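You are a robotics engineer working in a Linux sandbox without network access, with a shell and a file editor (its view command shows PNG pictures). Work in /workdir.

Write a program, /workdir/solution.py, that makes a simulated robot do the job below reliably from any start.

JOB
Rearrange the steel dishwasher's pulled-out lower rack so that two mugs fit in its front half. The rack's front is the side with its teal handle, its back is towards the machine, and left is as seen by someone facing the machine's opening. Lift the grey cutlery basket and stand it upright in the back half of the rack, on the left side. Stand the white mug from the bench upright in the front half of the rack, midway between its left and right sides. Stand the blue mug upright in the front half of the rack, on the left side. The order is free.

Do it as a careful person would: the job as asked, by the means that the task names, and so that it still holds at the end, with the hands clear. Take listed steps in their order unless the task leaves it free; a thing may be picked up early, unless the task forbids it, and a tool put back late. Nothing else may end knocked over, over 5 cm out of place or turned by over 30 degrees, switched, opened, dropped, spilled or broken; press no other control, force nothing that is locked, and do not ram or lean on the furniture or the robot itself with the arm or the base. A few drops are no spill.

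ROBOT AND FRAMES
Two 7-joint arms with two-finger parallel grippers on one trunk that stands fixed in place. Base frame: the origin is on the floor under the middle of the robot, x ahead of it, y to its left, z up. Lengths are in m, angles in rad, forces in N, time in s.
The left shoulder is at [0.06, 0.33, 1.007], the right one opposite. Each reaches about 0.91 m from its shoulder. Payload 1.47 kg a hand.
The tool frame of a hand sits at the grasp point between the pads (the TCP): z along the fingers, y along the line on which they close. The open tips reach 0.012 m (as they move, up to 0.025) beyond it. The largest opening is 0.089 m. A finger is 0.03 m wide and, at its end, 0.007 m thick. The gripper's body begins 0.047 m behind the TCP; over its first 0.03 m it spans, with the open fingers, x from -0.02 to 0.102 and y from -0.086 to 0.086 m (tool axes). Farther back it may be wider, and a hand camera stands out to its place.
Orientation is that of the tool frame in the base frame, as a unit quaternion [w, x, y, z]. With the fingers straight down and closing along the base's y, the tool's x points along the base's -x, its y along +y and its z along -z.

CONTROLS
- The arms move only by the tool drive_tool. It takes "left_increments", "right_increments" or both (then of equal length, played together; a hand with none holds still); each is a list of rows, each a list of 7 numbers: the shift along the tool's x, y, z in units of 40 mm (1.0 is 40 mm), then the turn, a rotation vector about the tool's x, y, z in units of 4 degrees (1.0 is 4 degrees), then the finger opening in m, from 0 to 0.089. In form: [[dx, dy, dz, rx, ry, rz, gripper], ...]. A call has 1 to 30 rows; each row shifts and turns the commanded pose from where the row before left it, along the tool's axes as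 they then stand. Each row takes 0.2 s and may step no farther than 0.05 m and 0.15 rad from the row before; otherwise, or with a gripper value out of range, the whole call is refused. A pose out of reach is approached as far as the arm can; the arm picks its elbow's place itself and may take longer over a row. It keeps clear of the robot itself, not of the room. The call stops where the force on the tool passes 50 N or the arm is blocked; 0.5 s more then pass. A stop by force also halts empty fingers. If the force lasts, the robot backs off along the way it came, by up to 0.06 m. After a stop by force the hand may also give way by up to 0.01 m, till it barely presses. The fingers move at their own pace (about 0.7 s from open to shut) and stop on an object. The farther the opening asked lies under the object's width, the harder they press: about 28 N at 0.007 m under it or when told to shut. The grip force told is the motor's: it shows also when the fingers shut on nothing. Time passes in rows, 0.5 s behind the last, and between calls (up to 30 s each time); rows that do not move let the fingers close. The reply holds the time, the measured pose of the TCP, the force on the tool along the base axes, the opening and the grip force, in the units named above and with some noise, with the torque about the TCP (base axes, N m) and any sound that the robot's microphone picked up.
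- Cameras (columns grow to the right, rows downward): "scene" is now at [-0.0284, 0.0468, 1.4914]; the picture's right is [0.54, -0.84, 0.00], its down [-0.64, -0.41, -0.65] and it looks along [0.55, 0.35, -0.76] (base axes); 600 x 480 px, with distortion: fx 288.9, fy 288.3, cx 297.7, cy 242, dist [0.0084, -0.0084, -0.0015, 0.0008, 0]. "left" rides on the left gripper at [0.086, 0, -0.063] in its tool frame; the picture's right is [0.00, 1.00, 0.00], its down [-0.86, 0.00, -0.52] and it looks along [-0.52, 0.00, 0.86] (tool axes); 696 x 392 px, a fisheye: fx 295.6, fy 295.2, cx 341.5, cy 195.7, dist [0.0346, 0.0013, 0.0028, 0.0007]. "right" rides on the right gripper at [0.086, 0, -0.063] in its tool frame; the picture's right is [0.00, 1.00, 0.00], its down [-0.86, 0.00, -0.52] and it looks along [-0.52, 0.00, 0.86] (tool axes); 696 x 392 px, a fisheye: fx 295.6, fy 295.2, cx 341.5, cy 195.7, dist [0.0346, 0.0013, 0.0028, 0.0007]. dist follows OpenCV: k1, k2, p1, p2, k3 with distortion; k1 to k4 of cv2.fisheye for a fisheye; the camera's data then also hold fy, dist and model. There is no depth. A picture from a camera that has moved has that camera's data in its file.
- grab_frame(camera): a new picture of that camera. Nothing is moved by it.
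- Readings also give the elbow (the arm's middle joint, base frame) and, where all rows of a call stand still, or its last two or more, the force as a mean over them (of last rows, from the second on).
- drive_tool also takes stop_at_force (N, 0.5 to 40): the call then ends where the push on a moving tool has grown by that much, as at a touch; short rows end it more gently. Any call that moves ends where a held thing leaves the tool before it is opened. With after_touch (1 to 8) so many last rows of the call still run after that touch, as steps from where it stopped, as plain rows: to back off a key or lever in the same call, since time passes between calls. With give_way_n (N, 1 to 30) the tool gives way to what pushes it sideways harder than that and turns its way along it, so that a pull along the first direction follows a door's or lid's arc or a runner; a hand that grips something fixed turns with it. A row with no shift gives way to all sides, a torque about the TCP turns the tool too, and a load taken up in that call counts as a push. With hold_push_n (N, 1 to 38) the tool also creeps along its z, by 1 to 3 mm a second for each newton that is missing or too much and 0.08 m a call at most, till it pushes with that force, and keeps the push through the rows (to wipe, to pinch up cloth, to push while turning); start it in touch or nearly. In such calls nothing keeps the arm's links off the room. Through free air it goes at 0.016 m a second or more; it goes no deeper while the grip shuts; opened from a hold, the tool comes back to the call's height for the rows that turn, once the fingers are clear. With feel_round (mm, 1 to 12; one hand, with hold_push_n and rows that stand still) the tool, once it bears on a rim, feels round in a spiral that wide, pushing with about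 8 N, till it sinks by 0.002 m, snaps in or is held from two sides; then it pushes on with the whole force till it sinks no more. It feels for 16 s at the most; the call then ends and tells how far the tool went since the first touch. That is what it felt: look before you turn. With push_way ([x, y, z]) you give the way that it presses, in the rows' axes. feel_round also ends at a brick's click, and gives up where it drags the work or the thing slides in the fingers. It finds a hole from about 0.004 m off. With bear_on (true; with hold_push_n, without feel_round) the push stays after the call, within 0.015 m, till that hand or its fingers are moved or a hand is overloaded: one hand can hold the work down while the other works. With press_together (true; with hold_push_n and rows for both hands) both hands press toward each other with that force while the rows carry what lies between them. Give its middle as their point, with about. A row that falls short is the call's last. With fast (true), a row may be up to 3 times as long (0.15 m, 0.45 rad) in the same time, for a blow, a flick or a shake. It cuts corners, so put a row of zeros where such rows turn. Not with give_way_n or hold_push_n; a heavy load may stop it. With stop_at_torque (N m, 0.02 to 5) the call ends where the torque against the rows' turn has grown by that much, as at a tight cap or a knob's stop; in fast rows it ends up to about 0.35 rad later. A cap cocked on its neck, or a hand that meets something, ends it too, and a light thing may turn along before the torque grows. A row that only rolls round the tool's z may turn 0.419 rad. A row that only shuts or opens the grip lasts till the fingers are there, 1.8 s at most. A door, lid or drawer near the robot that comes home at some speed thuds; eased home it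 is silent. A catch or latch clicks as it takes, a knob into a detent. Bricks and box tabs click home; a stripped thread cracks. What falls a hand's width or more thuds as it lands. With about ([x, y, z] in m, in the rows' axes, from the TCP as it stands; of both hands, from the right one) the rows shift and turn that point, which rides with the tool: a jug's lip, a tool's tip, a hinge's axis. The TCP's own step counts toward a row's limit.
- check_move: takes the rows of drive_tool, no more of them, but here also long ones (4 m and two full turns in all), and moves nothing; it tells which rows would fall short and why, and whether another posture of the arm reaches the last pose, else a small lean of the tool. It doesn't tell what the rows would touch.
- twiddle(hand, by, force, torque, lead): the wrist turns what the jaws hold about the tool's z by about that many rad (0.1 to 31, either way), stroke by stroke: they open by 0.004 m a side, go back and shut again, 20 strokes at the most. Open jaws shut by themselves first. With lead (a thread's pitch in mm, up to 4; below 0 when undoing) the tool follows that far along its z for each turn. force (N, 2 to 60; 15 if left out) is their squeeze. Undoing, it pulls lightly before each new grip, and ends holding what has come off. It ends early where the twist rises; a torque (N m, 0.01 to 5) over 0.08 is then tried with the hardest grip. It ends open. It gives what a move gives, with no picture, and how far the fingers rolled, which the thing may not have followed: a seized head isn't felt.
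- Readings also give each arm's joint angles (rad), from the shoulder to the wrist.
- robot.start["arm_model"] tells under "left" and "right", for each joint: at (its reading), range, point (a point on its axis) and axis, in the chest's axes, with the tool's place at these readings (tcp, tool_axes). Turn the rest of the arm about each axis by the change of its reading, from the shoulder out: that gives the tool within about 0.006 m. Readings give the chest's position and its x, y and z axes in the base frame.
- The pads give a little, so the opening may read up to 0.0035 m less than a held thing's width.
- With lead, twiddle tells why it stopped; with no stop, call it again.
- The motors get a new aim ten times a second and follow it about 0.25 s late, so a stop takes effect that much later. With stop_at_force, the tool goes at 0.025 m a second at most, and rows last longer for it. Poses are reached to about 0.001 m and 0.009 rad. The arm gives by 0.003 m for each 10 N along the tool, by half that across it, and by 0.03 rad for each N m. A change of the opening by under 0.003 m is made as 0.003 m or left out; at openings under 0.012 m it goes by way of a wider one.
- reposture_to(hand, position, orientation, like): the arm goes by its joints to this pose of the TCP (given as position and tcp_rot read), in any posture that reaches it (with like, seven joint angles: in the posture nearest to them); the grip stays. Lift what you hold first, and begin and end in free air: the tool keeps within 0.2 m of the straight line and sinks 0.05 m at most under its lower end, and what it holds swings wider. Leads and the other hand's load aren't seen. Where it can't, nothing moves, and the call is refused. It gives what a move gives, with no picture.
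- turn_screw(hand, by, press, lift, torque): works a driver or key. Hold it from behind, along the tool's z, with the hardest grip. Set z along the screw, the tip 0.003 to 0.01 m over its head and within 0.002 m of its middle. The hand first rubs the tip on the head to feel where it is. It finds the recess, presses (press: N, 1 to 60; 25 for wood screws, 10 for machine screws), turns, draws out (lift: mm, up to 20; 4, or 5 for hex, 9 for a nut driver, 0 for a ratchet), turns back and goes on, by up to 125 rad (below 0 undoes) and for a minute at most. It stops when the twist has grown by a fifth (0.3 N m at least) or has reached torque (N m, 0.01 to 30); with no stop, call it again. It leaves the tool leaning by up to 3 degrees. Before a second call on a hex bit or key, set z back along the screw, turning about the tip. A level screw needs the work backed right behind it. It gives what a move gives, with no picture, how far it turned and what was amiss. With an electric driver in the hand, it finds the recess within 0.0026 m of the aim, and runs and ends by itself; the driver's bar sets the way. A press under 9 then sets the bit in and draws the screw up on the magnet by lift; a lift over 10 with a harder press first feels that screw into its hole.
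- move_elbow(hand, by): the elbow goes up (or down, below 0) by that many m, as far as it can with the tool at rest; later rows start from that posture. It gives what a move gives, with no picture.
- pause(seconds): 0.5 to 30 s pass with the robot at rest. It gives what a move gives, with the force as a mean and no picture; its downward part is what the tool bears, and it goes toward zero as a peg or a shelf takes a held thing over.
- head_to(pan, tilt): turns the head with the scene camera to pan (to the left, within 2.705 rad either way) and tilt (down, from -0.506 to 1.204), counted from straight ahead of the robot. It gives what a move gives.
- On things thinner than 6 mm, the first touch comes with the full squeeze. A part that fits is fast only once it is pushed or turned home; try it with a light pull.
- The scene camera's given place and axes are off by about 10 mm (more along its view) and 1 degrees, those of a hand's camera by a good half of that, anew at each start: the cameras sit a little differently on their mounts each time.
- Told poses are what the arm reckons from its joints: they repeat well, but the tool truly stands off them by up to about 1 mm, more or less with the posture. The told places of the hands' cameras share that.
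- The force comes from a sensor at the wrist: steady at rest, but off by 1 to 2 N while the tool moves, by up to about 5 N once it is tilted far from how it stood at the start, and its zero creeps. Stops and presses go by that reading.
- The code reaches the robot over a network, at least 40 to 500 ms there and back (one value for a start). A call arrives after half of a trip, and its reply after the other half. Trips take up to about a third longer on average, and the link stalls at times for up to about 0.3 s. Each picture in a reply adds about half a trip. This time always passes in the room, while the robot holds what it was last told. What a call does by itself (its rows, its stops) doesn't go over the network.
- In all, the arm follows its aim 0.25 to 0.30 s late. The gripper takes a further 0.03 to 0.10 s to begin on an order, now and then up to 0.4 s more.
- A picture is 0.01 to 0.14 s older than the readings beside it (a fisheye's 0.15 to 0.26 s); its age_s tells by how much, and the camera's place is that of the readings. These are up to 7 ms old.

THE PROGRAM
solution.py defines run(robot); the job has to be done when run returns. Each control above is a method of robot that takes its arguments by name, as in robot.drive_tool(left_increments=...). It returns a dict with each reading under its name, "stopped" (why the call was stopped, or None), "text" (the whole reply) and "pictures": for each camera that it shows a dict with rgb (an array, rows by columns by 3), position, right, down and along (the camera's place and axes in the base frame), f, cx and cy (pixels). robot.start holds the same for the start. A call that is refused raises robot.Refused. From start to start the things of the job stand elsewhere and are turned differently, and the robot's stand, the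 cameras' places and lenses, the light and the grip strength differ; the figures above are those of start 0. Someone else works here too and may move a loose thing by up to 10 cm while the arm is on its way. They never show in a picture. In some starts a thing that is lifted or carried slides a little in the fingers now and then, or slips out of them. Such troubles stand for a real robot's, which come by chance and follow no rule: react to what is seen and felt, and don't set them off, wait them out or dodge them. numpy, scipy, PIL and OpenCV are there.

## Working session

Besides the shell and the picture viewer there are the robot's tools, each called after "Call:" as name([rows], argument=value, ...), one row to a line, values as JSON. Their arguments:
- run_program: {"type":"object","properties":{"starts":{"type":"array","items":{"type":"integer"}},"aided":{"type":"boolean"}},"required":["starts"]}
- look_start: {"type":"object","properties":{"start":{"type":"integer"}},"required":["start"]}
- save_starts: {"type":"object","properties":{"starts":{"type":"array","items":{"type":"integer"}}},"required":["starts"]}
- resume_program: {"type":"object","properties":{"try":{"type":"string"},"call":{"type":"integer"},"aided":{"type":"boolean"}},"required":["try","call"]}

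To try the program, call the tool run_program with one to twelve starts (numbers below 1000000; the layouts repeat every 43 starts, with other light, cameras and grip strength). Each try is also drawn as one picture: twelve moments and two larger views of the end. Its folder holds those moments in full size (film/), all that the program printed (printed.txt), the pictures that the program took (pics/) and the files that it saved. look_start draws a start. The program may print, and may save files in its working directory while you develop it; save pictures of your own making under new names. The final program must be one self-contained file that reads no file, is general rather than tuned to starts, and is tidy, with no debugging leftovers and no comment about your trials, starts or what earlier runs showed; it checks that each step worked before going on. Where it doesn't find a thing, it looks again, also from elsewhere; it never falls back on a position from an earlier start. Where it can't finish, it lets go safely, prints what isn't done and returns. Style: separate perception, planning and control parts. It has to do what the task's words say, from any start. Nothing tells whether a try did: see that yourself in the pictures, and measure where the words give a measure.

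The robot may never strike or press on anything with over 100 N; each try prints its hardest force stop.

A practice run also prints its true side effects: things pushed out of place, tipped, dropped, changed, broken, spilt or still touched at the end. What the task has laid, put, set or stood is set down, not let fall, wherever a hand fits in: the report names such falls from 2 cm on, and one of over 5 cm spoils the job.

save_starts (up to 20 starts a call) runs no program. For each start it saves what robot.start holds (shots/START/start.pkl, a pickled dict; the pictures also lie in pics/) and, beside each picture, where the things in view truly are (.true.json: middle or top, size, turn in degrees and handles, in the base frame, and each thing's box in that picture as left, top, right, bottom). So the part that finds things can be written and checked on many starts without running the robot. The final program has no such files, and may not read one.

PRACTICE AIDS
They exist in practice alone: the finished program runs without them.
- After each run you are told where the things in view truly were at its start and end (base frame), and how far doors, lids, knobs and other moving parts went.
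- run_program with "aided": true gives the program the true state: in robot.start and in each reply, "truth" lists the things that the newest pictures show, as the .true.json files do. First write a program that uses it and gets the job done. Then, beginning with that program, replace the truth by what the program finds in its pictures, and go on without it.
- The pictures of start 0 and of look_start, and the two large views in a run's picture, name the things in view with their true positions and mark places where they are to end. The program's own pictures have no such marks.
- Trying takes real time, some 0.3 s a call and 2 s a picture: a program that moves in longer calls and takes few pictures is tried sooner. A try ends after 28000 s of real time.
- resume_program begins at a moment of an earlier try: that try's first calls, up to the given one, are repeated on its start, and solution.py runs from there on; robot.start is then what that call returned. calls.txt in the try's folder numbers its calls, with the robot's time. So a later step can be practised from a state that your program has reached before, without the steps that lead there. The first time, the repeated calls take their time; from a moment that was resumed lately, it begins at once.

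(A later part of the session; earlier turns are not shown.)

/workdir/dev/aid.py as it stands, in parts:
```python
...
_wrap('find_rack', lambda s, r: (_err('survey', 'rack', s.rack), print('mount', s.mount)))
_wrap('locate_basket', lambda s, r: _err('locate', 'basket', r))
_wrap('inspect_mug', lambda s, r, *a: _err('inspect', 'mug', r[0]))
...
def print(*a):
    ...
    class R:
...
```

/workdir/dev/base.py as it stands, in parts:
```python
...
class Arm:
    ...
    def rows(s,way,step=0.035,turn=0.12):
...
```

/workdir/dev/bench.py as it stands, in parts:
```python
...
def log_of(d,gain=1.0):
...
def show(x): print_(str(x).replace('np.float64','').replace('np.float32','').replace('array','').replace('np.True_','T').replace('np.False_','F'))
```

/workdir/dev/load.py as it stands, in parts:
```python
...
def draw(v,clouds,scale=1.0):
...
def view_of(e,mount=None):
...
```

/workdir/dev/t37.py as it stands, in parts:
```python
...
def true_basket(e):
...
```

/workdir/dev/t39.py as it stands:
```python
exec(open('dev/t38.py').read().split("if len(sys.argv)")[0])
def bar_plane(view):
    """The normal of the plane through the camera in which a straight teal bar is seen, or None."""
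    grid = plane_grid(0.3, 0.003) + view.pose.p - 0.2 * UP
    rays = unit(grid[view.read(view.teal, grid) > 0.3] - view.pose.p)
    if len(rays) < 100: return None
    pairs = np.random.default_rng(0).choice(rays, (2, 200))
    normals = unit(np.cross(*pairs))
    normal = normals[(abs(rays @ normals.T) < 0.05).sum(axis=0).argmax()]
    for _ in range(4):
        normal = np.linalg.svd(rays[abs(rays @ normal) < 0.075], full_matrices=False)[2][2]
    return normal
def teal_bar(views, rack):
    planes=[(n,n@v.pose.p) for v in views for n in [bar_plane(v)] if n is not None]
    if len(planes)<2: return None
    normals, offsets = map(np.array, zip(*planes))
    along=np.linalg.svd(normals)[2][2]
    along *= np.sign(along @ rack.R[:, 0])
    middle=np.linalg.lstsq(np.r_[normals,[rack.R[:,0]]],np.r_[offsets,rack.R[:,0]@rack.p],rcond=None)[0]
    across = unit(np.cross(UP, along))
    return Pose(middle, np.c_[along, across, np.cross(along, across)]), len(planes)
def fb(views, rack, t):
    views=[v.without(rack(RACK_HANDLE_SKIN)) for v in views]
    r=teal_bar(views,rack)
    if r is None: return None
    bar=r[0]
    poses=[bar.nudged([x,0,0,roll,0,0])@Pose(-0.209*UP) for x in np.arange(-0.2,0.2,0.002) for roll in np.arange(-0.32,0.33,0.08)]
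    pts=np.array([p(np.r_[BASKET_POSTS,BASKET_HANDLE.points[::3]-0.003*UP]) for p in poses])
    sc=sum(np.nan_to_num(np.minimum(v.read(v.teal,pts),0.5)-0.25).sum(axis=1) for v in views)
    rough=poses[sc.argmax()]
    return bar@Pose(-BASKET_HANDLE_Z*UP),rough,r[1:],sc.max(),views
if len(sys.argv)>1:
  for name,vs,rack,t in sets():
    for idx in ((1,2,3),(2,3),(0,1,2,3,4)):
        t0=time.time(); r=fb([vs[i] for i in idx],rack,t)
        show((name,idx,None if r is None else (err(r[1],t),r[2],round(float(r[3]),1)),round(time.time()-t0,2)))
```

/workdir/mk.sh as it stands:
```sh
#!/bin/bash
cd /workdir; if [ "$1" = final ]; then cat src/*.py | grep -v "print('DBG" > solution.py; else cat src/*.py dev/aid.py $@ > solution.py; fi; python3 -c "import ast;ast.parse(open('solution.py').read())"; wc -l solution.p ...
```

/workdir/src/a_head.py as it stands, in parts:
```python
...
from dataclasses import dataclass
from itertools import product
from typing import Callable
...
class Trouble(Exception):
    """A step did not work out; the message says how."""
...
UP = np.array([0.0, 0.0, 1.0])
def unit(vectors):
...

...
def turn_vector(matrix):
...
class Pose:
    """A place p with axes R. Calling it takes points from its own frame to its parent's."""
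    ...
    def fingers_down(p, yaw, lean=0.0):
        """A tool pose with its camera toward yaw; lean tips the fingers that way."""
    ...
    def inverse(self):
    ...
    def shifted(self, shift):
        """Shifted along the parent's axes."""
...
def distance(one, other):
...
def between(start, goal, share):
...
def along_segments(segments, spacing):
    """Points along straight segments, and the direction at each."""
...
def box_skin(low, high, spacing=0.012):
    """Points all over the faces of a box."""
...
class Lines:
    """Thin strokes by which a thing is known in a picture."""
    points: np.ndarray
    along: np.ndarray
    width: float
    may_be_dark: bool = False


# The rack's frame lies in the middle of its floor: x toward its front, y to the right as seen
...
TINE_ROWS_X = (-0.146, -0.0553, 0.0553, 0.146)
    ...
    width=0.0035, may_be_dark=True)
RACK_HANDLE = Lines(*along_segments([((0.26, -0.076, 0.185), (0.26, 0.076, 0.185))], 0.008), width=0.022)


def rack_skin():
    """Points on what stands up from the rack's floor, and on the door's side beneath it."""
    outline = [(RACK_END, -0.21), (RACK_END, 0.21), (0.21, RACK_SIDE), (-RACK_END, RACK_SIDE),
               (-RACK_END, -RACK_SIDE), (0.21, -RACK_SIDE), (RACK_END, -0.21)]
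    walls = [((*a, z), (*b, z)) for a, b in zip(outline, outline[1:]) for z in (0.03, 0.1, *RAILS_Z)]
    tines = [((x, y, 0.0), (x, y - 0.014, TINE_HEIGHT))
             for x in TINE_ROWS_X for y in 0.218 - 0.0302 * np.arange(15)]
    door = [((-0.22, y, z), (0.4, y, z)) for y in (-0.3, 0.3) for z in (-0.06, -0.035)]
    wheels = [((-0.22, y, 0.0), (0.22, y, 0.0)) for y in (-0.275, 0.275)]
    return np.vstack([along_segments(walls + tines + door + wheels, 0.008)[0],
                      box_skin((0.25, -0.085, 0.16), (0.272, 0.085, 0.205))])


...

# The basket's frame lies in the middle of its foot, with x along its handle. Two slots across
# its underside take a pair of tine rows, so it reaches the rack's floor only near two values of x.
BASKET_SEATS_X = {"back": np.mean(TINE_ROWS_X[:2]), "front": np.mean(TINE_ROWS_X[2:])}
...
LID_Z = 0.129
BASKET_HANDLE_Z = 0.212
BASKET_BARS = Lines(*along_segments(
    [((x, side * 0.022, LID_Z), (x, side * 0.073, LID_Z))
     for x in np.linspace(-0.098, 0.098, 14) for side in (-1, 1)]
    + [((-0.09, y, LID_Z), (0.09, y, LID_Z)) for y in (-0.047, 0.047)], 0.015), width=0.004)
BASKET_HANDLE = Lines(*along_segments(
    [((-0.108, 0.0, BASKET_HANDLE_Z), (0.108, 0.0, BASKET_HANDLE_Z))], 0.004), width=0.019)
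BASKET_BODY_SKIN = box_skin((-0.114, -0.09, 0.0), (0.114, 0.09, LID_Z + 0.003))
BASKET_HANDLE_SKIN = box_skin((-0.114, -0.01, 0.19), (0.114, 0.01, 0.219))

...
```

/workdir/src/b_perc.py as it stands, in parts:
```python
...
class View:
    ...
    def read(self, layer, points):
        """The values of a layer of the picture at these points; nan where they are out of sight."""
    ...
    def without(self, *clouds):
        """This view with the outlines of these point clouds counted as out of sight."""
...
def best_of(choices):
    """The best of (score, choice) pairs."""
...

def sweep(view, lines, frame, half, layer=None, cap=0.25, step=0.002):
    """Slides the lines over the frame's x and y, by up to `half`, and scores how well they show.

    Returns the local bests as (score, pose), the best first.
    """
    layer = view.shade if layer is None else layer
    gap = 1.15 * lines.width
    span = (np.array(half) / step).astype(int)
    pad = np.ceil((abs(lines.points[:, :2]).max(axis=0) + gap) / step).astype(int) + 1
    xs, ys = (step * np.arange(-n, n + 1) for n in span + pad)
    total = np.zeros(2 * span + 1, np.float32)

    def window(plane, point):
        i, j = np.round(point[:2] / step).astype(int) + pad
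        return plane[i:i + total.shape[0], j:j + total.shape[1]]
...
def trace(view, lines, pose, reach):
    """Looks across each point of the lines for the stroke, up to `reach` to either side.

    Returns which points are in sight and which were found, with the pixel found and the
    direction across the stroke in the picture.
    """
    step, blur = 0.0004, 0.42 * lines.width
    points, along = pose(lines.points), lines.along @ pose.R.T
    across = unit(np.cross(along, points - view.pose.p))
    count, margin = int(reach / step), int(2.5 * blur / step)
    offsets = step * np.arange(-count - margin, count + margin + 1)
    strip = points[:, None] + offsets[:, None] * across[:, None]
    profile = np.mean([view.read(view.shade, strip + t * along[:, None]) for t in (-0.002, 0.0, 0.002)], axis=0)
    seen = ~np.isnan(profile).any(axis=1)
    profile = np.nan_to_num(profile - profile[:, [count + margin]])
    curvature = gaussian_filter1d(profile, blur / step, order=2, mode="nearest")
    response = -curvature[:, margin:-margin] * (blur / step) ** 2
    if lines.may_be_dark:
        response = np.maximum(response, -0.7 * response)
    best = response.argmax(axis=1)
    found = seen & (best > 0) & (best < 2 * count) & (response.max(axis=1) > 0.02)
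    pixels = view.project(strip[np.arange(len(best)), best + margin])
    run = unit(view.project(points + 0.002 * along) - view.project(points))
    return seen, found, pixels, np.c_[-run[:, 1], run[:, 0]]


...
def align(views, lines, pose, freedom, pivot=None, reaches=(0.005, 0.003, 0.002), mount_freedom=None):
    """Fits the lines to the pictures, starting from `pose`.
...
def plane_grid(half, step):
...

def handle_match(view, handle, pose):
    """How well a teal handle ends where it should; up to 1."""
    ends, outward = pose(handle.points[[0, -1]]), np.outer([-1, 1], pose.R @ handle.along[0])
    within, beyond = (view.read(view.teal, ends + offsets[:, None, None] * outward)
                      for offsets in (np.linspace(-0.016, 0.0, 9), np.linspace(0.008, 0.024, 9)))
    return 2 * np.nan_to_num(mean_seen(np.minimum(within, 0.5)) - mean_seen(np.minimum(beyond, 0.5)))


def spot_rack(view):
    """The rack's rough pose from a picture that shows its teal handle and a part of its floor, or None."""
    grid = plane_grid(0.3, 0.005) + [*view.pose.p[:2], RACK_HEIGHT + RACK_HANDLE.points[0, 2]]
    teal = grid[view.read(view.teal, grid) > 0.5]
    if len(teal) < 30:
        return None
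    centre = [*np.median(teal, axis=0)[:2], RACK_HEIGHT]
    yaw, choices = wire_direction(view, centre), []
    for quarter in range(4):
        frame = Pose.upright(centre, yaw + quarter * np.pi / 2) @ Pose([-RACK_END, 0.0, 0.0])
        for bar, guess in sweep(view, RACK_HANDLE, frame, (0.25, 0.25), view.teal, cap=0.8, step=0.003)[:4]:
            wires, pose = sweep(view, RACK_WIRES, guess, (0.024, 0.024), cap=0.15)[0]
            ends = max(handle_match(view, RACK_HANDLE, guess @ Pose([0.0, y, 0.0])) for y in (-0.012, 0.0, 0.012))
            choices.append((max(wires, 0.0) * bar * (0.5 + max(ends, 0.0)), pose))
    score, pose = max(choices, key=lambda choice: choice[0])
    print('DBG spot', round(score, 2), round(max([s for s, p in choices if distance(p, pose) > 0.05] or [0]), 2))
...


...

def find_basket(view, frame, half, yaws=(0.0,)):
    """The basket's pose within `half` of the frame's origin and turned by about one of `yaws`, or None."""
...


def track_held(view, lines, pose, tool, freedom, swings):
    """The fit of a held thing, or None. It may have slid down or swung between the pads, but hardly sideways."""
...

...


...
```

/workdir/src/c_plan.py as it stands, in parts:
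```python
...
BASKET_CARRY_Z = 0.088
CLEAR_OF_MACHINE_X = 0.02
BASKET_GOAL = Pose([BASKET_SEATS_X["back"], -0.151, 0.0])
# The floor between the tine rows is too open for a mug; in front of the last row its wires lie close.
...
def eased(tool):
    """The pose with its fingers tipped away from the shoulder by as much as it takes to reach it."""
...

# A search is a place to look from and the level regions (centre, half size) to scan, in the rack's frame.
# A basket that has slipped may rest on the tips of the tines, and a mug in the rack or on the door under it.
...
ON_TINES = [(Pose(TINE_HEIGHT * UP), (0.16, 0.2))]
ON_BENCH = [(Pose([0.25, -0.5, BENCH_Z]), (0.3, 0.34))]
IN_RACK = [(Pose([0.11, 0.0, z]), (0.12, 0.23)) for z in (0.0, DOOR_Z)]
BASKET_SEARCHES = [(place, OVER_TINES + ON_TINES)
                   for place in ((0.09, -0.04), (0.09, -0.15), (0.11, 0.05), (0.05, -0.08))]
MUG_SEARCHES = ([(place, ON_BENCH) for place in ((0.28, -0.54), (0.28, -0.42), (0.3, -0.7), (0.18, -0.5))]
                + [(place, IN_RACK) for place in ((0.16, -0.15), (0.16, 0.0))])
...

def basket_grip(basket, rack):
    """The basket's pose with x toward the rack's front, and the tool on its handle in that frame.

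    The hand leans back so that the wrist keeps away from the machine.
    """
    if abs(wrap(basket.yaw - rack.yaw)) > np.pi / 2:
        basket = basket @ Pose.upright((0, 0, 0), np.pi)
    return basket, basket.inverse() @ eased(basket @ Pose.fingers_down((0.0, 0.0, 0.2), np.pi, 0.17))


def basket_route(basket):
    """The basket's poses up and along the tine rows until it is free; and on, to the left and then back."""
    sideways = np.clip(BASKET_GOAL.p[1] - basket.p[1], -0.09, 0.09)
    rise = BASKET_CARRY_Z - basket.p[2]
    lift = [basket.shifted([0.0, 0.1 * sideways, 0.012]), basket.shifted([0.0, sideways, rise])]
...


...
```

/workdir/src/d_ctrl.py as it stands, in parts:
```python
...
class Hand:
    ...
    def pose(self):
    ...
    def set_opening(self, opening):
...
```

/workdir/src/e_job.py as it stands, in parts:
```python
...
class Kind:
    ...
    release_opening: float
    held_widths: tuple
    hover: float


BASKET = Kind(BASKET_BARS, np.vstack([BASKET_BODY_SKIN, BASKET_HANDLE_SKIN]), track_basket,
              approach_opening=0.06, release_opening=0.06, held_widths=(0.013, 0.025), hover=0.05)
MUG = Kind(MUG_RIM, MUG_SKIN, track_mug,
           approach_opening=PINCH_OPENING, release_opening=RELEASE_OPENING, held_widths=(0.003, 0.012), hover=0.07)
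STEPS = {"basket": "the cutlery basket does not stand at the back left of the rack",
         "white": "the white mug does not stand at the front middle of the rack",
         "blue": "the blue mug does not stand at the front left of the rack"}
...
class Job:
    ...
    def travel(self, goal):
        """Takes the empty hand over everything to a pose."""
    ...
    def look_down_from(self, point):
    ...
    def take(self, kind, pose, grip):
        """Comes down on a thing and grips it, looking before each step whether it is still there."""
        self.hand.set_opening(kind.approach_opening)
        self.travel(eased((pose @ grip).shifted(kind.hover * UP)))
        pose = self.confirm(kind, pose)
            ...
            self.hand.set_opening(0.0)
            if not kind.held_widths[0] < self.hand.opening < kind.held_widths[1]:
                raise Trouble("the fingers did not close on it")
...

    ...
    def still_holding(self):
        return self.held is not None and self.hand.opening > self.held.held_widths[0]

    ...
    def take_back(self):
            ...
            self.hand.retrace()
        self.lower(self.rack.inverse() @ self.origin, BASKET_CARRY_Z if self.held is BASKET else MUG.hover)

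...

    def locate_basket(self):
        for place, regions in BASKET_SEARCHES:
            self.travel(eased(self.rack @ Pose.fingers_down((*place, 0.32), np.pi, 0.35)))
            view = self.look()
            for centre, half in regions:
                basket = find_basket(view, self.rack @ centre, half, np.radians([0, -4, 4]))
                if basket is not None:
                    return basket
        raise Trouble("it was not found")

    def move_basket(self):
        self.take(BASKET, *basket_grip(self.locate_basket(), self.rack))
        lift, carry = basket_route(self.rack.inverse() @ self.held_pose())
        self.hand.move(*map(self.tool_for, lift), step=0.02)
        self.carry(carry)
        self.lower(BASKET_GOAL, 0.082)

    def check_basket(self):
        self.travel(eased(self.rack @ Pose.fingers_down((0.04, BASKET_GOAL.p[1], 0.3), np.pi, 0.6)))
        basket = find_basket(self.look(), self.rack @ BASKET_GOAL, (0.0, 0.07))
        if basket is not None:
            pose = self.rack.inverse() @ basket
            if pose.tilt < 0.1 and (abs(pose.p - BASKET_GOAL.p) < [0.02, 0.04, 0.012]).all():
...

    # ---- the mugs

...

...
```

```bash
cd /workdir && cp -r src dev/src_before_general && python3 - <<'E'
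def sub(f,a,b):
    s=open(f).read(); assert s.count(a)==1,(f,a,s.count(a)); open(f,'w').write(s.replace(a,b))
def cut(f,a,b,new):
    s=open(f).read(); i=s.index(a); j=s.index(b,i); open(f,'w').write(s[:i]+new+s[j:])
A,B,C,D,J=['src/'+n for n in ('a_head.py','b_perc.py','c_plan.py','d_ctrl.py','e_job.py')]
sub(A,'from itertools import product','from itertools import combinations, product')
sub(A,'''    may_be_dark: bool = False
''','''    may_be_dark: bool = False
    layer: str = "shade"
''')
sub(A,'''0.185))], 0.008), width=0.022)
''','''0.185))], 0.008),
                    width=0.022, layer="teal")
RACK_HANDLE_SKIN = box_skin((0.25, -0.085, 0.16), (0.272, 0.085, 0.205))
''')
sub(A,'''    return np.vstack([along_segments(walls + tines + door + wheels, 0.008)[0],
                      box_skin((0.25, -0.085, 0.16), (0.272, 0.085, 0.205))])
''','''    return np.vstack([along_segments(walls + tines + door + wheels, 0.008)[0], RACK_HANDLE_SKIN])
''')
cut(A,"# The basket's frame lies","LID_Z = ","# The basket's frame lies in the middle of its foot, with x along its handle: a teal bar on two posts.\n")
sub(A,'BASKET_HANDLE_Z = 0.212','BASKET_HANDLE_Z = 0.205')
cut(A,"BASKET_HANDLE = Lines","BASKET_BODY_SKIN",'''BASKET_HANDLE = Lines(*along_segments(
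    [((-0.095, 0.0, BASKET_HANDLE_Z), (0.095, 0.0, BASKET_HANDLE_Z))]
    + [((x, 0.0, 0.133), (x, 0.0, 0.175)) for x in (-0.107, 0.107)], 0.007), width=0.016, layer="teal")
''')
# perception
sub(B,'def sweep(view, lines, frame, half, layer=None, cap=0.25, step=0.002):','def sweep(view, lines, frame, half, cap=0.25, step=0.002):')
sub(B,'    layer = view.shade if layer is None else layer\n','    layer = getattr(view, lines.layer)\n')
sub(B,'    step, blur = 0.0004, 0.42 * lines.width\n','    layer, step, blur = getattr(view, lines.layer), 0.0004, 0.42 * lines.width\n')
sub(B,'view.read(view.shade, strip + t','view.read(layer, strip + t')
sub(B,'(0.25, 0.25), view.teal, cap=0.8','(0.25, 0.25), cap=0.8')
cut(B,'def handle_match','    within, beyond','''def handle_match(view, rack):
    """How well the rack's handle ends where it should; up to 1."""
    ends, outward = rack(RACK_HANDLE.points[[0, -1]]), np.outer([-1, 1], rack.R[:, 1])
''')
sub(B,'handle_match(view, RACK_HANDLE, guess','handle_match(view, guess')
cut(B,'def find_basket','def track_held','''def bar_plane(view):
    """The plane (normal, offset) through the camera in which the longest teal bar is seen, or None."""
    grid = plane_grid(0.3, 0.003) + view.pose.p - 0.2 * UP
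    rays = unit(grid[view.read(view.teal, grid) > 0.3] - view.pose.p)
    if len(rays) < 100:
        return None
    normals = unit(np.cross(*np.random.default_rng(0).choice(rays, (2, 200))))
    normal = normals[(abs(rays @ normals.T) < 0.05).sum(axis=0).argmax()]
    for _ in range(4):
        normal = np.linalg.svd(rays[abs(rays @ normal) < 0.075], full_matrices=False)[2][2]
    return normal, normal @ view.pose.p


def handle_scores(views, baskets):
    """For each pose of the basket, how much of its handle would lie on teal and how little beside it."""
    points = np.array([basket(BASKET_HANDLE.points) for basket in baskets])
    return sum(np.nan_to_num(4 * np.minimum(view.read(view.teal, points), 0.5) - 1).mean(axis=1) for view in views)


def spot_basket(views, rack):
    """The basket's rough pose, level or not, from the line on which two views see its handle; or None."""
    guesses, forward = [], rack.R[:, 0]
    for planes in combinations(filter(None, map(bar_plane, views)), 2):
        normals, offsets = zip(*planes, (forward, forward @ rack.p))
        along = np.cross(*normals[:2])
        if abs(along @ forward) > 0.05:
            along = unit(along) * np.sign(along @ forward)
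            across = unit(np.cross(UP, along))
            bar = Pose(np.linalg.solve(normals, offsets), np.c_[along, across, np.cross(along, across)])
            guesses += [bar @ Pose([x, 0.0, -BASKET_HANDLE_Z]) for x in np.arange(-0.2, 0.2, 0.002)]
    return best_of(zip(handle_scores(views, guesses), guesses)) if guesses else None


def find_basket(views, rack):
    """The basket's pose with x toward the rack's front, or None. Its lids' bars repeat, so its handle decides."""
    views = [view.without(rack(RACK_HANDLE_SKIN)) for view in views]
    rough = spot_basket(views, rack)
    if rough is None:
        return None
    top = rough @ Pose(BASKET_HANDLE_Z * UP)
    rough = align(views, BASKET_HANDLE, rough, (0.005, 0.02, 0.02, 0.1, 0.2, 0.1), top, (0.02, 0.012, 0.008)).pose
    lids = [view.without(rough(BASKET_HANDLE_SKIN)) for view in views]
    fits = [align(lids, BASKET_BARS, rough @ Pose([x, 0.0, 0.0]), (0.004, 0.004, 0.004, 0.05, 0.05, 0.05),
                  top, (0.006, 0.004, 0.003, 0.002)) for x in 0.005 * np.arange(-3, 4)]
    scores = handle_scores(views, [fit.pose for fit in fits]) / len(views)
    fit = best_of((fit.support + 2 * score, fit) for fit, score in zip(fits, scores))
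    print('DBG basket', [(round(f.support, 2), round(s, 2), round(1000 * (fit.pose.inverse() @ f.pose).p[0])) for f, s in zip(fits, scores)], round(fit.support, 2), round(fit.coverage, 2))
    return fit.pose if fit.support > 0.6 and fit.coverage > 0.25 else None


''')
# planning
sub(C,'BASKET_GOAL = Pose([BASKET_SEATS_X["back"], -0.151, 0.0])','''# Two slots across the basket's underside have to take a pair of tine rows.
BASKET_GOAL = Pose([np.mean(TINE_ROWS_X[:2]), -0.151, 0.0])''')
cut(C,'# A search is a place','ON_BENCH =','''# Places for the camera, in the rack's frame, above even a basket that has slipped and rests on the tines.
BASKET_LOOKS = [(x, y, 0.46) for x, y in ((0.03, 0.02), (0.03, -0.08), (0.03, -0.18), (0.0, -0.13), (0.1, -0.03))]
# A search is a place to look from and the level regions (centre, half size) to scan, in the rack's frame.
# A mug that has slipped may stand in the rack or on the door under it.
''')
cut(C,'BASKET_SEARCHES =','MUG_SEARCHES =','')
cut(C,'def basket_grip','def basket_route','''def basket_grip(basket, rack):
    """The tool on the basket's handle, in the basket's frame. It leans so that the wrist keeps off the machine."""
    lean = 0.17 + np.clip(-basket.R[:, 2] @ rack.R[:, 0], 0.0, 0.4)
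    return basket.inverse() @ eased(basket @ Pose.fingers_down((0.0, 0.0, 0.2), np.pi, lean))


''')
sub(C,'rise = BASKET_CARRY_Z - basket.p[2]','rise = BASKET_CARRY_Z - basket(BASKET_BODY_SKIN)[:, 2].min()')
sub(C,'until it is free; and on, to the left and then back.','until it is free; and on, level, to the left and back.')
sub(C,'CLEAR_OF_MACHINE_X = 0.02\n','HOVER = 0.07\nCLEAR_OF_MACHINE_X = 0.02\n')
# job
sub(J,'''    held_widths: tuple
    hover: float
''','''    held_widths: tuple

    def fills(self, opening):
        return self.held_widths[0] < opening < self.held_widths[1]
''')
sub(J,', hover=0.05)',')'); sub(J,', hover=0.07)',')')
s=open(J).read().replace('kind.hover','HOVER').replace('MUG.hover','HOVER'); open(J,'w').write(s)
sub(J,'if not kind.held_widths[0] < self.hand.opening < kind.held_widths[1]:','if not kind.fills(self.hand.opening):')
sub(J,'self.hand.opening > self.held.held_widths[0]','self.held.fills(self.hand.opening)')
cut(J,'    def locate_basket','        lift, carry =','''    def locate_basket(self):
        views = []
        for place in BASKET_LOOKS:
            views.append(self.look_down_from(self.rack(place)))
            basket = find_basket(views, self.rack) if len(views) > 2 else None
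            if basket is not None:
                return basket
        raise Trouble("it was not found")

    def move_basket(self):
        basket = self.locate_basket()
        grip = basket_grip(basket, self.rack)
        self.travel(eased((basket @ grip).shifted(0.12 * UP)))
        self.take(BASKET, basket, grip)
''')
cut(J,'    def check_basket','    # ---- the mugs','''    def check_basket(self):
        basket = self.rack.inverse() @ self.locate_basket()
        return basket if basket.tilt < 0.1 and (abs(basket.p - BASKET_GOAL.p) < [0.03, 0.04, 0.015]).all() else None

''')
E
grep -n "BASKET_HANDLE\b\|BASKET_SEATS\|SLOT_PLAY\|mean_seen" src/*.py
cat > dev/t41.py <<'E'
exec(open('dev/t37.py').read().split("if __name__")[0])
def err(p,t):
    d=t.inverse()@p; h=d([0,0,0.2])-[0,0,0.2]
    return (1000*h).round(0), np.degrees(turn_vector(d.R)).round(0)
def one(d):
    L=log_of(d[5:],float(sys.argv[1])); out=[]
    for tag in ('before','after'):
        es=[e for e in L if e['tag'].startswith(tag)]
        t=[x for x in map(true_basket,es) if x][0]; vs=[view_of(e) for e in es]
        for idx in ((1,2,3),(0,1,2),(1,2,4),(1,3,4),(1,2,3,4),(0,1,2,3,4)):
            t0=time.time(); b=find_basket([vs[i] for i in idx],es[0]['rack'])
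            out.append((d[-2:]+tag[0],idx,None if b is None else err(b,t),LOG[-1][1:],round(time.time()-t0,1)))
    return out
with Pool(2) as p: R=sum(p.map(one,sorted(glob.glob('runs/031*'))),[])
bad=[r for r in R if r[2] is None or abs(r[2][0]).max()>5 or abs(r[2][1]).max()>2]
show((len(R),len(bad),'time',max(r[4] for r in R)))
for r in bad: show(r)
show(np.sort([r[3][1] for r in R])[:12])
E
python3 dev/t41.py 1 | tr -d '(' | sed 's/  */ /g'
```

```text
src/a_head.py:192:BASKET_HANDLE = Lines(*along_segments(
src/b_perc.py:64:def mean_seen(values, least=1):
src/b_perc.py:207:    return 2 * np.nan_to_num(mean_seen(np.minimum(within, 0.5)) - mean_seen(np.minimum(beyond, 0.5)))
src/b_perc.py:268:    points = np.array([basket(BASKET_HANDLE.points) for basket in baskets])
src/b_perc.py:293:    rough = align(views, BASKET_HANDLE, rough, (0.005, 0.02, 0.02, 0.1, 0.2, 0.1), top, (0.02, 0.012, 0.008)).pose
src/b_perc.py:333:    return mean_seen(view.read(view.blue, wall[facing]), 8) if facing.sum() > 8 else np.nan
96, 5, 'time', 1.3)
'62b', 1, 3, 4), [4., 3., 1.]), [-3., 1., 0.])), [0.72), 0.8), 0), 0.73), 0.79), 0), 0.73), 0.79), 0), 0.69), 0.45), 15), 0.67), 0.45), 14), 0.68), 0.45), 14), 0.63), 0.37), 27)], 0.72), 0.62)), 0.8)
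'62a', 1, 2, 3), None, [0.33), 0.5), -1), 0.39), 0.5), 0), 0.36), 0.36), 25), 0.31), -0.26), -10), 0.49), -0.54), 31), 0.35), 0.35), 38), 0.28), 0.24), 25)], 0.39), 0.59)), 0.9)
'65a', 1, 3, 4), None, [0.6), -0.5), 2), 0.42), 0.48), 0), 0.54), -0.52), 15), 0.58), -0.52), 17), 0.42), 0.41), 19), 0.57), -0.5), 28), 0.52), -0.22), 35)], 0.42), 0.6)), 0.9)
'69a', 1, 2, 4), None, [0.5), 0.46), -10), 0.78), 0.5), -15), 0.78), 0.5), -14), 0.54), 0.64), 0), 0.77), 0.2), -2), 0.77), 0.2), -2), 0.52), 0.29), 18)], 0.54), 0.64)), 1.0)
'69a', 1, 3, 4), None, [0.39), 0.3), -27), 0.56), -0.05), -16), 0.56), -0.03), -16), 0.57), 0.46), 0), 0.61), -0.02), 0), 0.59), -0.06), 0), 0.59), 0.01), 14)], 0.57), 0.66)), 0.9)
[0.39 0.42 0.54 0.57 0.69 0.71 0.72 0.73 0.73 0.73 0.74 0.75]
```

```bash
cd /workdir && cat > dev/t42.py <<'E'
exec(open('dev/t41.py').read().split("def one")[0])
ims=[]
for s,idx in ((62,(1,2,3)),(65,(1,3,4)),(69,(1,2,4))):
    L=log_of(f'031_start{s}'); es=[e for e in L if e['tag'].startswith('after')]; t=true_basket(es[2]); rack=es[0]['rack']
    views=[view_of(es[i]).without(rack(RACK_HANDLE_SKIN)) for i in idx]
    r=spot_basket(views,rack); top=r@Pose(BASKET_HANDLE_Z*UP)
    r2=align(views, BASKET_HANDLE, r, (0.005, 0.02, 0.02, 0.1, 0.2, 0.1), top, (0.02, 0.012, 0.008)).pose
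    show((s,err(r,t),err(r2,t)))
    row=[]
    for v in views:
        w=copy(v); w.rgb=np.dstack([v.rgb[...,0]//2,np.clip(v.rgb[...,1]//2+v.teal*127,0,255).astype(np.uint8),v.rgb[...,2]//2])
        row.append(draw(w,[r(BASKET_HANDLE.points),r2(BASKET_HANDLE.points)],0.72))
    ims.append(np.hstack(row))
cv2.imwrite('v/a.png',np.vstack(ims))
E
python3 dev/t42.py
```

```text
(62, (([-6., -0., 10.]), ([-0., -7., -2.])), (([10.,  2., 12.]), ([15., -3., -1.])))
(65, (([ 7., -0.,  6.]), ([ 0.,  0., -0.])), (([51.,  1.,  9.]), ([6., 0., 0.])))
(69, (([-9., -0., 11.]), ([ 0., -9.,  0.])), (([-4., -0., 14.]), ([ 5., -8.,  1.])))
```

View /workdir/v/a.png

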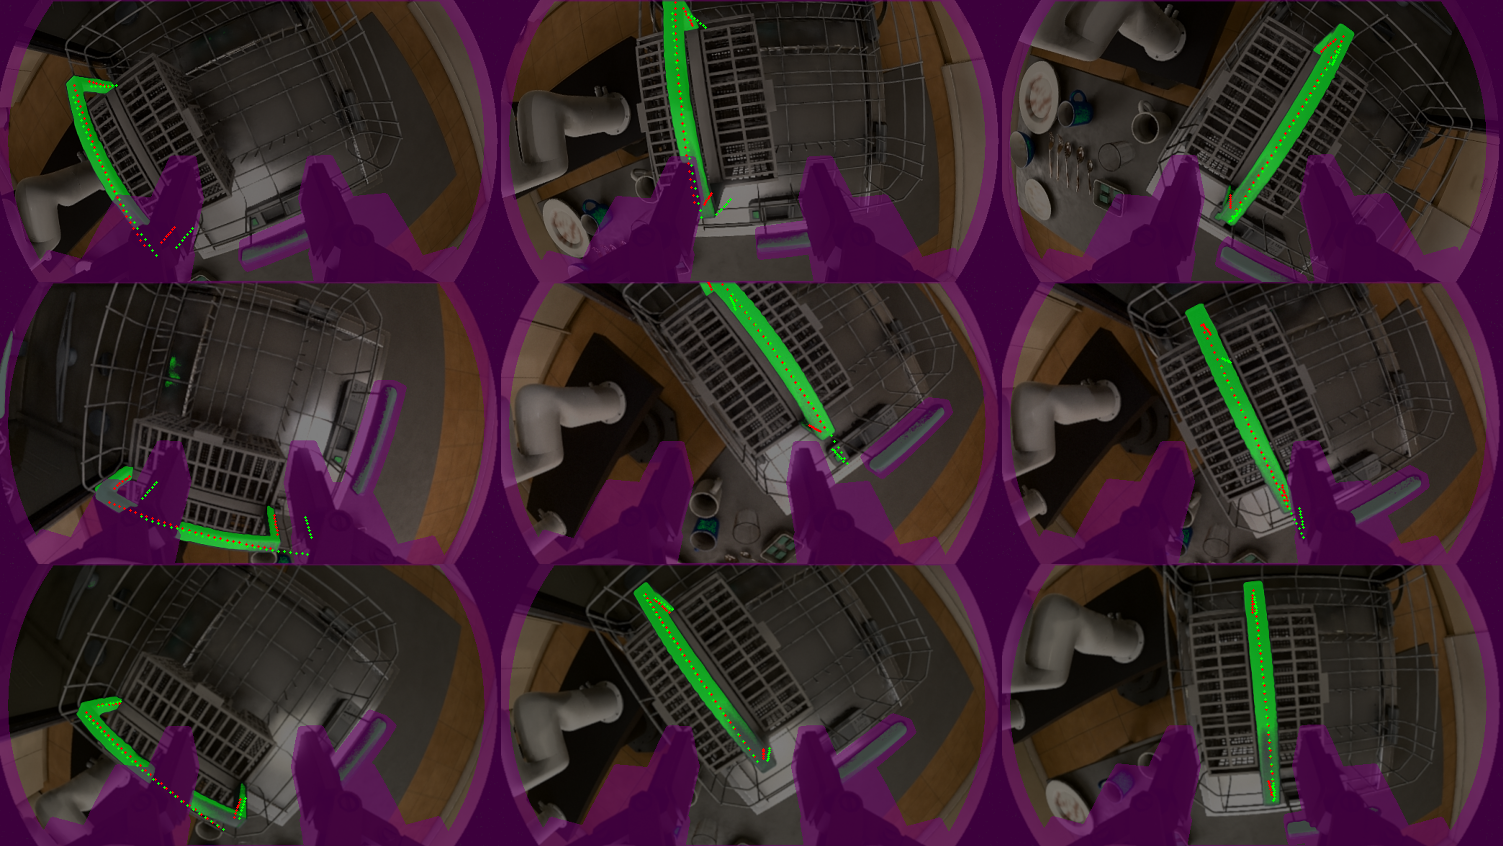

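```bash
cd /workdir && cat > dev/t43.py <<'E'
exec(open('dev/t41.py').read().split("def one")[0])
g=np.moveaxis(np.mgrid[-0.13:0.13:0.001,-0.02:0.0201:0.001,0.11:0.235:0.001],0,-1)
acc=[]
for d in sorted(glob.glob('runs/031*')):
    L=log_of(d[5:])
    for e in L[1:]:
        if e['rack'] is None or not e['tag'].startswith(('before','after','locate','confirm')): continue
        t=true_basket(e)
        if t is None or t.tilt>0.02: continue
        v=view_of(e); r=v.read(v.teal,t(g)); acc.append(np.where(np.isnan(r),np.nan,r>0.3).astype(np.float16))
m=np.nanmean(np.array(acc),0,dtype=np.float32); show(len(acc))
im=np.vstack([m[:,20,::-1].T, np.hstack([m[130,:,::-1].T,m[22,:,::-1].T,m[238,:,::-1].T,np.zeros((m.shape[2],m.shape[0]-123))])])
cv2.imwrite('v/a.png',cv2.resize((im**4*255).astype(np.uint8),None,fx=4,fy=4,interpolation=0))
for th in (0.8,0.9):
    ok=m>th
    show((th,'bar z',g[130,20][ok[130,20]][[0,-1],2],'y',g[130,:,98][ok[130,:,98]][[0,-1],1],'x',g[:,20,98][ok[:,20,98]][[0,-1],0],'post x',g[:,20,35][ok[:,20,35]][:,0]))
E
python3 dev/t43.py 2>&1 | grep -v Warn
```

```text
99
(0.8, 'bar z', ([0.195, 0.229]), 'y', ([-0.007,  0.008]), 'x', ([-0.109,  0.108]), 'post x', ([-0.115, -0.114, -0.113, -0.112, -0.111, -0.11 , -0.109, -0.108, -0.107, -0.106, -0.105, -0.104, -0.103, -0.102, -0.101, -0.1  ]))
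(0.9, 'bar z', ([0.197, 0.214]), 'y', ([-0.007,  0.007]), 'x', ([-0.109,  0.055]), 'post x', ([-0.113, -0.112, -0.111, -0.11 , -0.109, -0.108, -0.107, -0.106, -0.105, -0.104, -0.103, -0.102, -0.101]))
```

View /workdir/v/a.png

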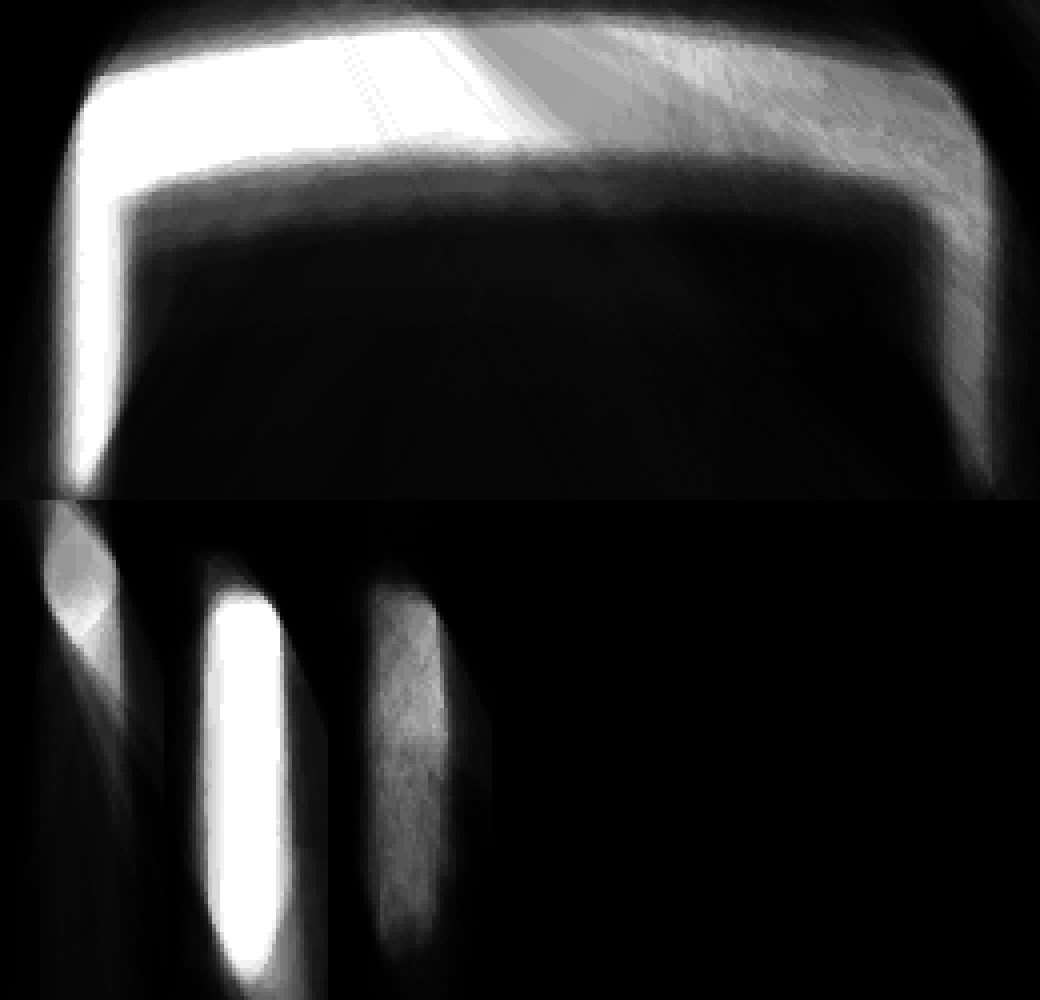

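```bash
cd /workdir && python3 - <<'E'
def sub(f,a,b):
    s=open(f).read(); assert s.count(a)==1,(f,a,s.count(a)); open(f,'w').write(s.replace(a,b))
def cut(f,a,b,new):
    s=open(f).read(); i=s.index(a); j=s.index(b,i); open(f,'w').write(s[:i]+new+s[j:])
A,B,C,D,J=['src/'+n for n in ('a_head.py','b_perc.py','c_plan.py','d_ctrl.py','e_job.py')]
sub(A,'BASKET_HANDLE_Z = 0.205','BASKET_TOP = Pose([0.0, 0.0, 0.208])')
sub(A,"a teal bar on two posts","a teal arch on two posts")
cut(A,"BASKET_HANDLE = Lines","BASKET_BODY_SKIN",'''ARCH = [(-0.107, 0.126), (-0.107, 0.2), (-0.04, 0.211), (0.04, 0.211), (0.107, 0.2), (0.107, 0.126)]
BASKET_HANDLE_EDGES = along_segments(
    [((x0, y, z0), (x1, y, z1)) for (x0, z0), (x1, z1) in zip(ARCH, ARCH[1:]) for y in (-0.008, 0.008)], 0.01)[0]
''')
# the layer goes back to being an argument of the sweep
sub(A,'''    layer: str = "shade"
''','')
sub(A,'''0.185))], 0.008),
                    width=0.022, layer="teal")''','''0.185))], 0.008), width=0.022)''')
sub(B,'def sweep(view, lines, frame, half, cap=0.25, step=0.002):','def sweep(view, lines, frame, half, layer=None, cap=0.25, step=0.002):')
sub(B,'    layer = getattr(view, lines.layer)\n','    layer = view.shade if layer is None else layer\n')
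sub(B,'    layer, step, blur = getattr(view, lines.layer), 0.0004, 0.42 * lines.width\n','    step, blur = 0.0004, 0.42 * lines.width\n')
sub(B,'view.read(layer, strip + t','view.read(view.shade, strip + t')
sub(B,'(0.25, 0.25), cap=0.8','(0.25, 0.25), view.teal, cap=0.8')
cut(B,'def handle_scores','def track_held','''def best_on_teal(views, tops):
    """Of some poses for the top of the basket, the one that puts most of its handle on teal."""
    points = np.array([(top @ BASKET_TOP.inverse())(BASKET_HANDLE_EDGES) for top in tops])
    scores = sum(np.nan_to_num(np.minimum(view.read(view.teal, points), 0.5) - 0.35).sum(axis=1) for view in views)
    return tops[scores.argmax()]


def spot_basket_top(views, rack):
    """The rough pose of the basket's top, level or not, from the line on which two views see it; or None."""
    tops, forward = [], rack.R[:, 0]
    for planes in combinations(filter(None, map(bar_plane, views)), 2):
        normals, offsets = zip(*planes, (forward, forward @ rack.p))
        along = np.cross(*normals[:2])
        if abs(along @ forward) > 0.05:
            along = unit(along) * np.sign(along @ forward)
            across = unit(np.cross(UP, along))
            bar = Pose(np.linalg.solve(normals, offsets), np.c_[along, across, np.cross(along, across)])
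            tops += [bar @ Pose([x, 0.0, 0.0]) for x in np.arange(-0.2, 0.2, 0.004)]
    if not tops:
        return None
    top = best_on_teal(views, tops)
    trials = np.random.default_rng(0).normal(size=(12, 150, 6)) * (0.008, 0.003, 0.006, 0.06, 0.1, 0.03)
    for narrowing, changes in enumerate(trials):
        top = best_on_teal(views, [top, *map(top.nudged, 0.85 ** narrowing * changes)])
    return top


def find_basket(views, rack):
    """The basket's pose with x toward the rack's front, or None: roughly by its handle, then by its lids."""
    top = spot_basket_top([view.without(rack(RACK_HANDLE_SKIN)) for view in views], rack)
    if top is None:
        return None
    rough = top @ BASKET_TOP.inverse()
    lids = [view.without(rough(BASKET_HANDLE_SKIN)) for view in views]
    fit = align(lids, BASKET_BARS, rough, (0.004, 0.004, 0.004, 0.05, 0.05, 0.05), top, (0.006, 0.004, 0.003, 0.002))
    print('DBG basket', rough, round(fit.support, 2), round(fit.coverage, 2))
    return fit.pose if fit.support > 0.6 and fit.coverage > 0.25 else None


''')
s=open('dev/t41.py').read()
s=s.replace("LOG[-1][1:],","(err(LOG[-1][1],t),)+LOG[-1][2:],")+'''
a=np.array([np.r_[r[3][0]] for r in R]); show((a.mean(0).round(1),a.std(0).round(1),abs(a).max(0)))
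'''
open('dev/t41.py','w').write(s)
E
python3 dev/t41.py 1 | tr -d '(' | sed 's/  */ /g'
```

```text
96, 3, 'time', 0.3)
'62b', 1, 3, 4), [4., 3., 1.]), [-3., 1., 0.])), [ 4., -1., 1.]), [ 2., -0., -1.])), 0.74), 0.62)), 0.1)
'62a', 1, 2, 4), [ 1., -18., 0.]), [ 0., -1., -1.])), [ 2., -2., 3.]), [-9., 2., -3.])), 0.65), 0.65)), 0.1)
'68a', 0, 1, 2), [-16., -0., 1.]), [-1., -2., 0.])), [-25., -7., -7.]), [-1., -8., 3.])), 0.87), 0.53)), 0.1)
[0.65 0.67 0.71 0.73 0.73 0.74 0.74 0.74 0.75 0.75 0.75 0.76]
[ 1.1, -0.8, 2. , 0.6, -0.5, -0.2]), [3.6, 1. , 2.4, 1.6, 1.5, 0.7]), [25., 7., 8., 9., 8., 3.]))
```

```bash
cd /workdir && python3 - <<'E'
def sub(f,a,b):
    s=open(f).read(); assert s.count(a)==1,(f,a,s.count(a)); open(f,'w').write(s.replace(a,b))
B='src/b_perc.py'
sub(B,"round(fit.coverage, 2))\n    return fit.pose if fit.support > 0.6 and fit.coverage > 0.25 else None","round(fit.coverage, 2), round(distance(fit.pose @ BASKET_TOP, top), 4))\n    agrees = distance(fit.pose @ BASKET_TOP, top) < 0.011\n    return fit.pose if agrees and fit.support > 0.6 and fit.coverage > 0.25 else None")
sub(B,"print('DBG basket', rough,","print('DBG basket', rough.p,")
s=open('dev/t41.py').read()
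s=s.replace("(err(LOG[-1][1],t),)+LOG[-1][2:],","LOG[-1][1:],").split("a=np.array([np.r_")[0]+"show(np.sort([r[3][3] for r in R])[-12:])\n"
open('dev/t41.py','w').write(s)
E
for g in 1 0.45 1.7 2.3; do echo gain $g; python3 dev/t41.py $g | tr -d '(' | sed 's/  */ /g'; done
```

```text
gain 1
96, 3, 'time', 0.2)
'62b', 1, 3, 4), [4., 3., 1.]), [-3., 1., 0.])), [0.2699, 0.81 , 0.8379]), 0.74), 0.62), 0.0044)), 0.1)
'62a', 1, 2, 4), None, [0.1584, 0.623 , 0.9099]), 0.65), 0.65), 0.0176)), 0.1)
'68a', 0, 1, 2), None, [0.232 , 0.6203, 0.8995]), 0.87), 0.53), 0.0143)), 0.1)
[0.65 0.67 0.71 0.73 0.73 0.74 0.74 0.74 0.75 0.75 0.75 0.76]
[0.007 0.0074 0.0075 0.0075 0.0076 0.0078 0.0087 0.0088 0.0092 0.0094 0.0143 0.0176]
gain 0.45
96, 2, 'time', 0.2)
'62a', 1, 2, 4), None, [0.1612, 0.624 , 0.9097]), 0.59), 0.64), 0.0135)), 0.1)
'68a', 0, 1, 2), None, [0.2296, 0.6177, 0.9013]), 0.47), 0.54), 0.008)), 0.1)
[0.47 0.59 0.69 0.71 0.74 0.74 0.74 0.74 0.74 0.75 0.76 0.76]
[0.0068 0.0069 0.007 0.0073 0.0073 0.0074 0.0078 0.0078 0.008 0.0082 0.0082 0.0135]
gain 1.7
96, 1, 'time', 0.2)
'62b', 1, 3, 4), [4., 3., 1.]), [-3., 1., 0.])), [0.2689, 0.8065, 0.8382]), 0.73), 0.62), 0.0046)), 0.1)
[0.7 0.71 0.73 0.74 0.74 0.74 0.75 0.75 0.76 0.77 0.77 0.78]
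[0.007 0.0071 0.0072 0.0072 0.0073 0.0073 0.0078 0.0081 0.0085 0.0086 0.0087 0.0096]
gain 2.3
96, 4, 'time', 0.2)
'61b', 0, 1, 2), None, [0.0752, 0.7569, 2.2161]), 0.0), 0.0), 0.0)), 0.1)
'61b', 1, 3, 4), None, [0.3988, 0.775 , 0.8323]), 0.29), 0.57), 0.0081)), 0.1)
'63b', 1, 2, 4), None, [0.0506, 0.8216, 1.3396]), 0.0), 0.0), 0.0)), 0.1)
'68b', 1, 2, 4), None, [0.3971, 0.7861, 0.8306]), 0.23), 0.72), 0.016)), 0.2)
[0. 0. 0.23 0.29 0.71 0.72 0.72 0.73 0.73 0.74 0.75 0.76]
[0.0073 0.0076 0.0076 0.0076 0.0078 0.008 0.0081 0.0081 0.0081 0.0082 0.0084 0.016 ]
```

```bash
cd /workdir && cat > dev/e21.py <<'E'
_carry = Job.carry
_done = []
def _c(self, route):
    if self.held is BASKET and not _done:
        _done.append(1)
        x = [0.002, -0.017, -0.073, -0.008, 0.012, -0.07, 0.05][int(np.asarray(self.robot.start['pictures']['left']['rgb']).sum()) % 7]
        print('test drop at x', x)
        _carry(self, [route[0], between(route[0], route[1], (0.07 - x) / 0.17)])
        self.hand.set_opening(0.06)
        raise Trouble("test drop")
    _carry(self, route)
Job.carry = _c
for _n in ('white', 'blue'): STEPS.pop(_n)
E
sed -i "s/_wrap('locate_basket', lambda s, r: _err('locate', 'basket', r))/_wrap('locate_basket', lambda s, r: (_err('locate', 'basket', r), print('DBG at', (s.rack.inverse() @ r).p, np.degrees(turn_vector((s.rack.inverse() @ r).R)).round(1))))/" dev/aid.py; ./mk.sh dev/e21.py
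```

```text
1396 solution.py
```

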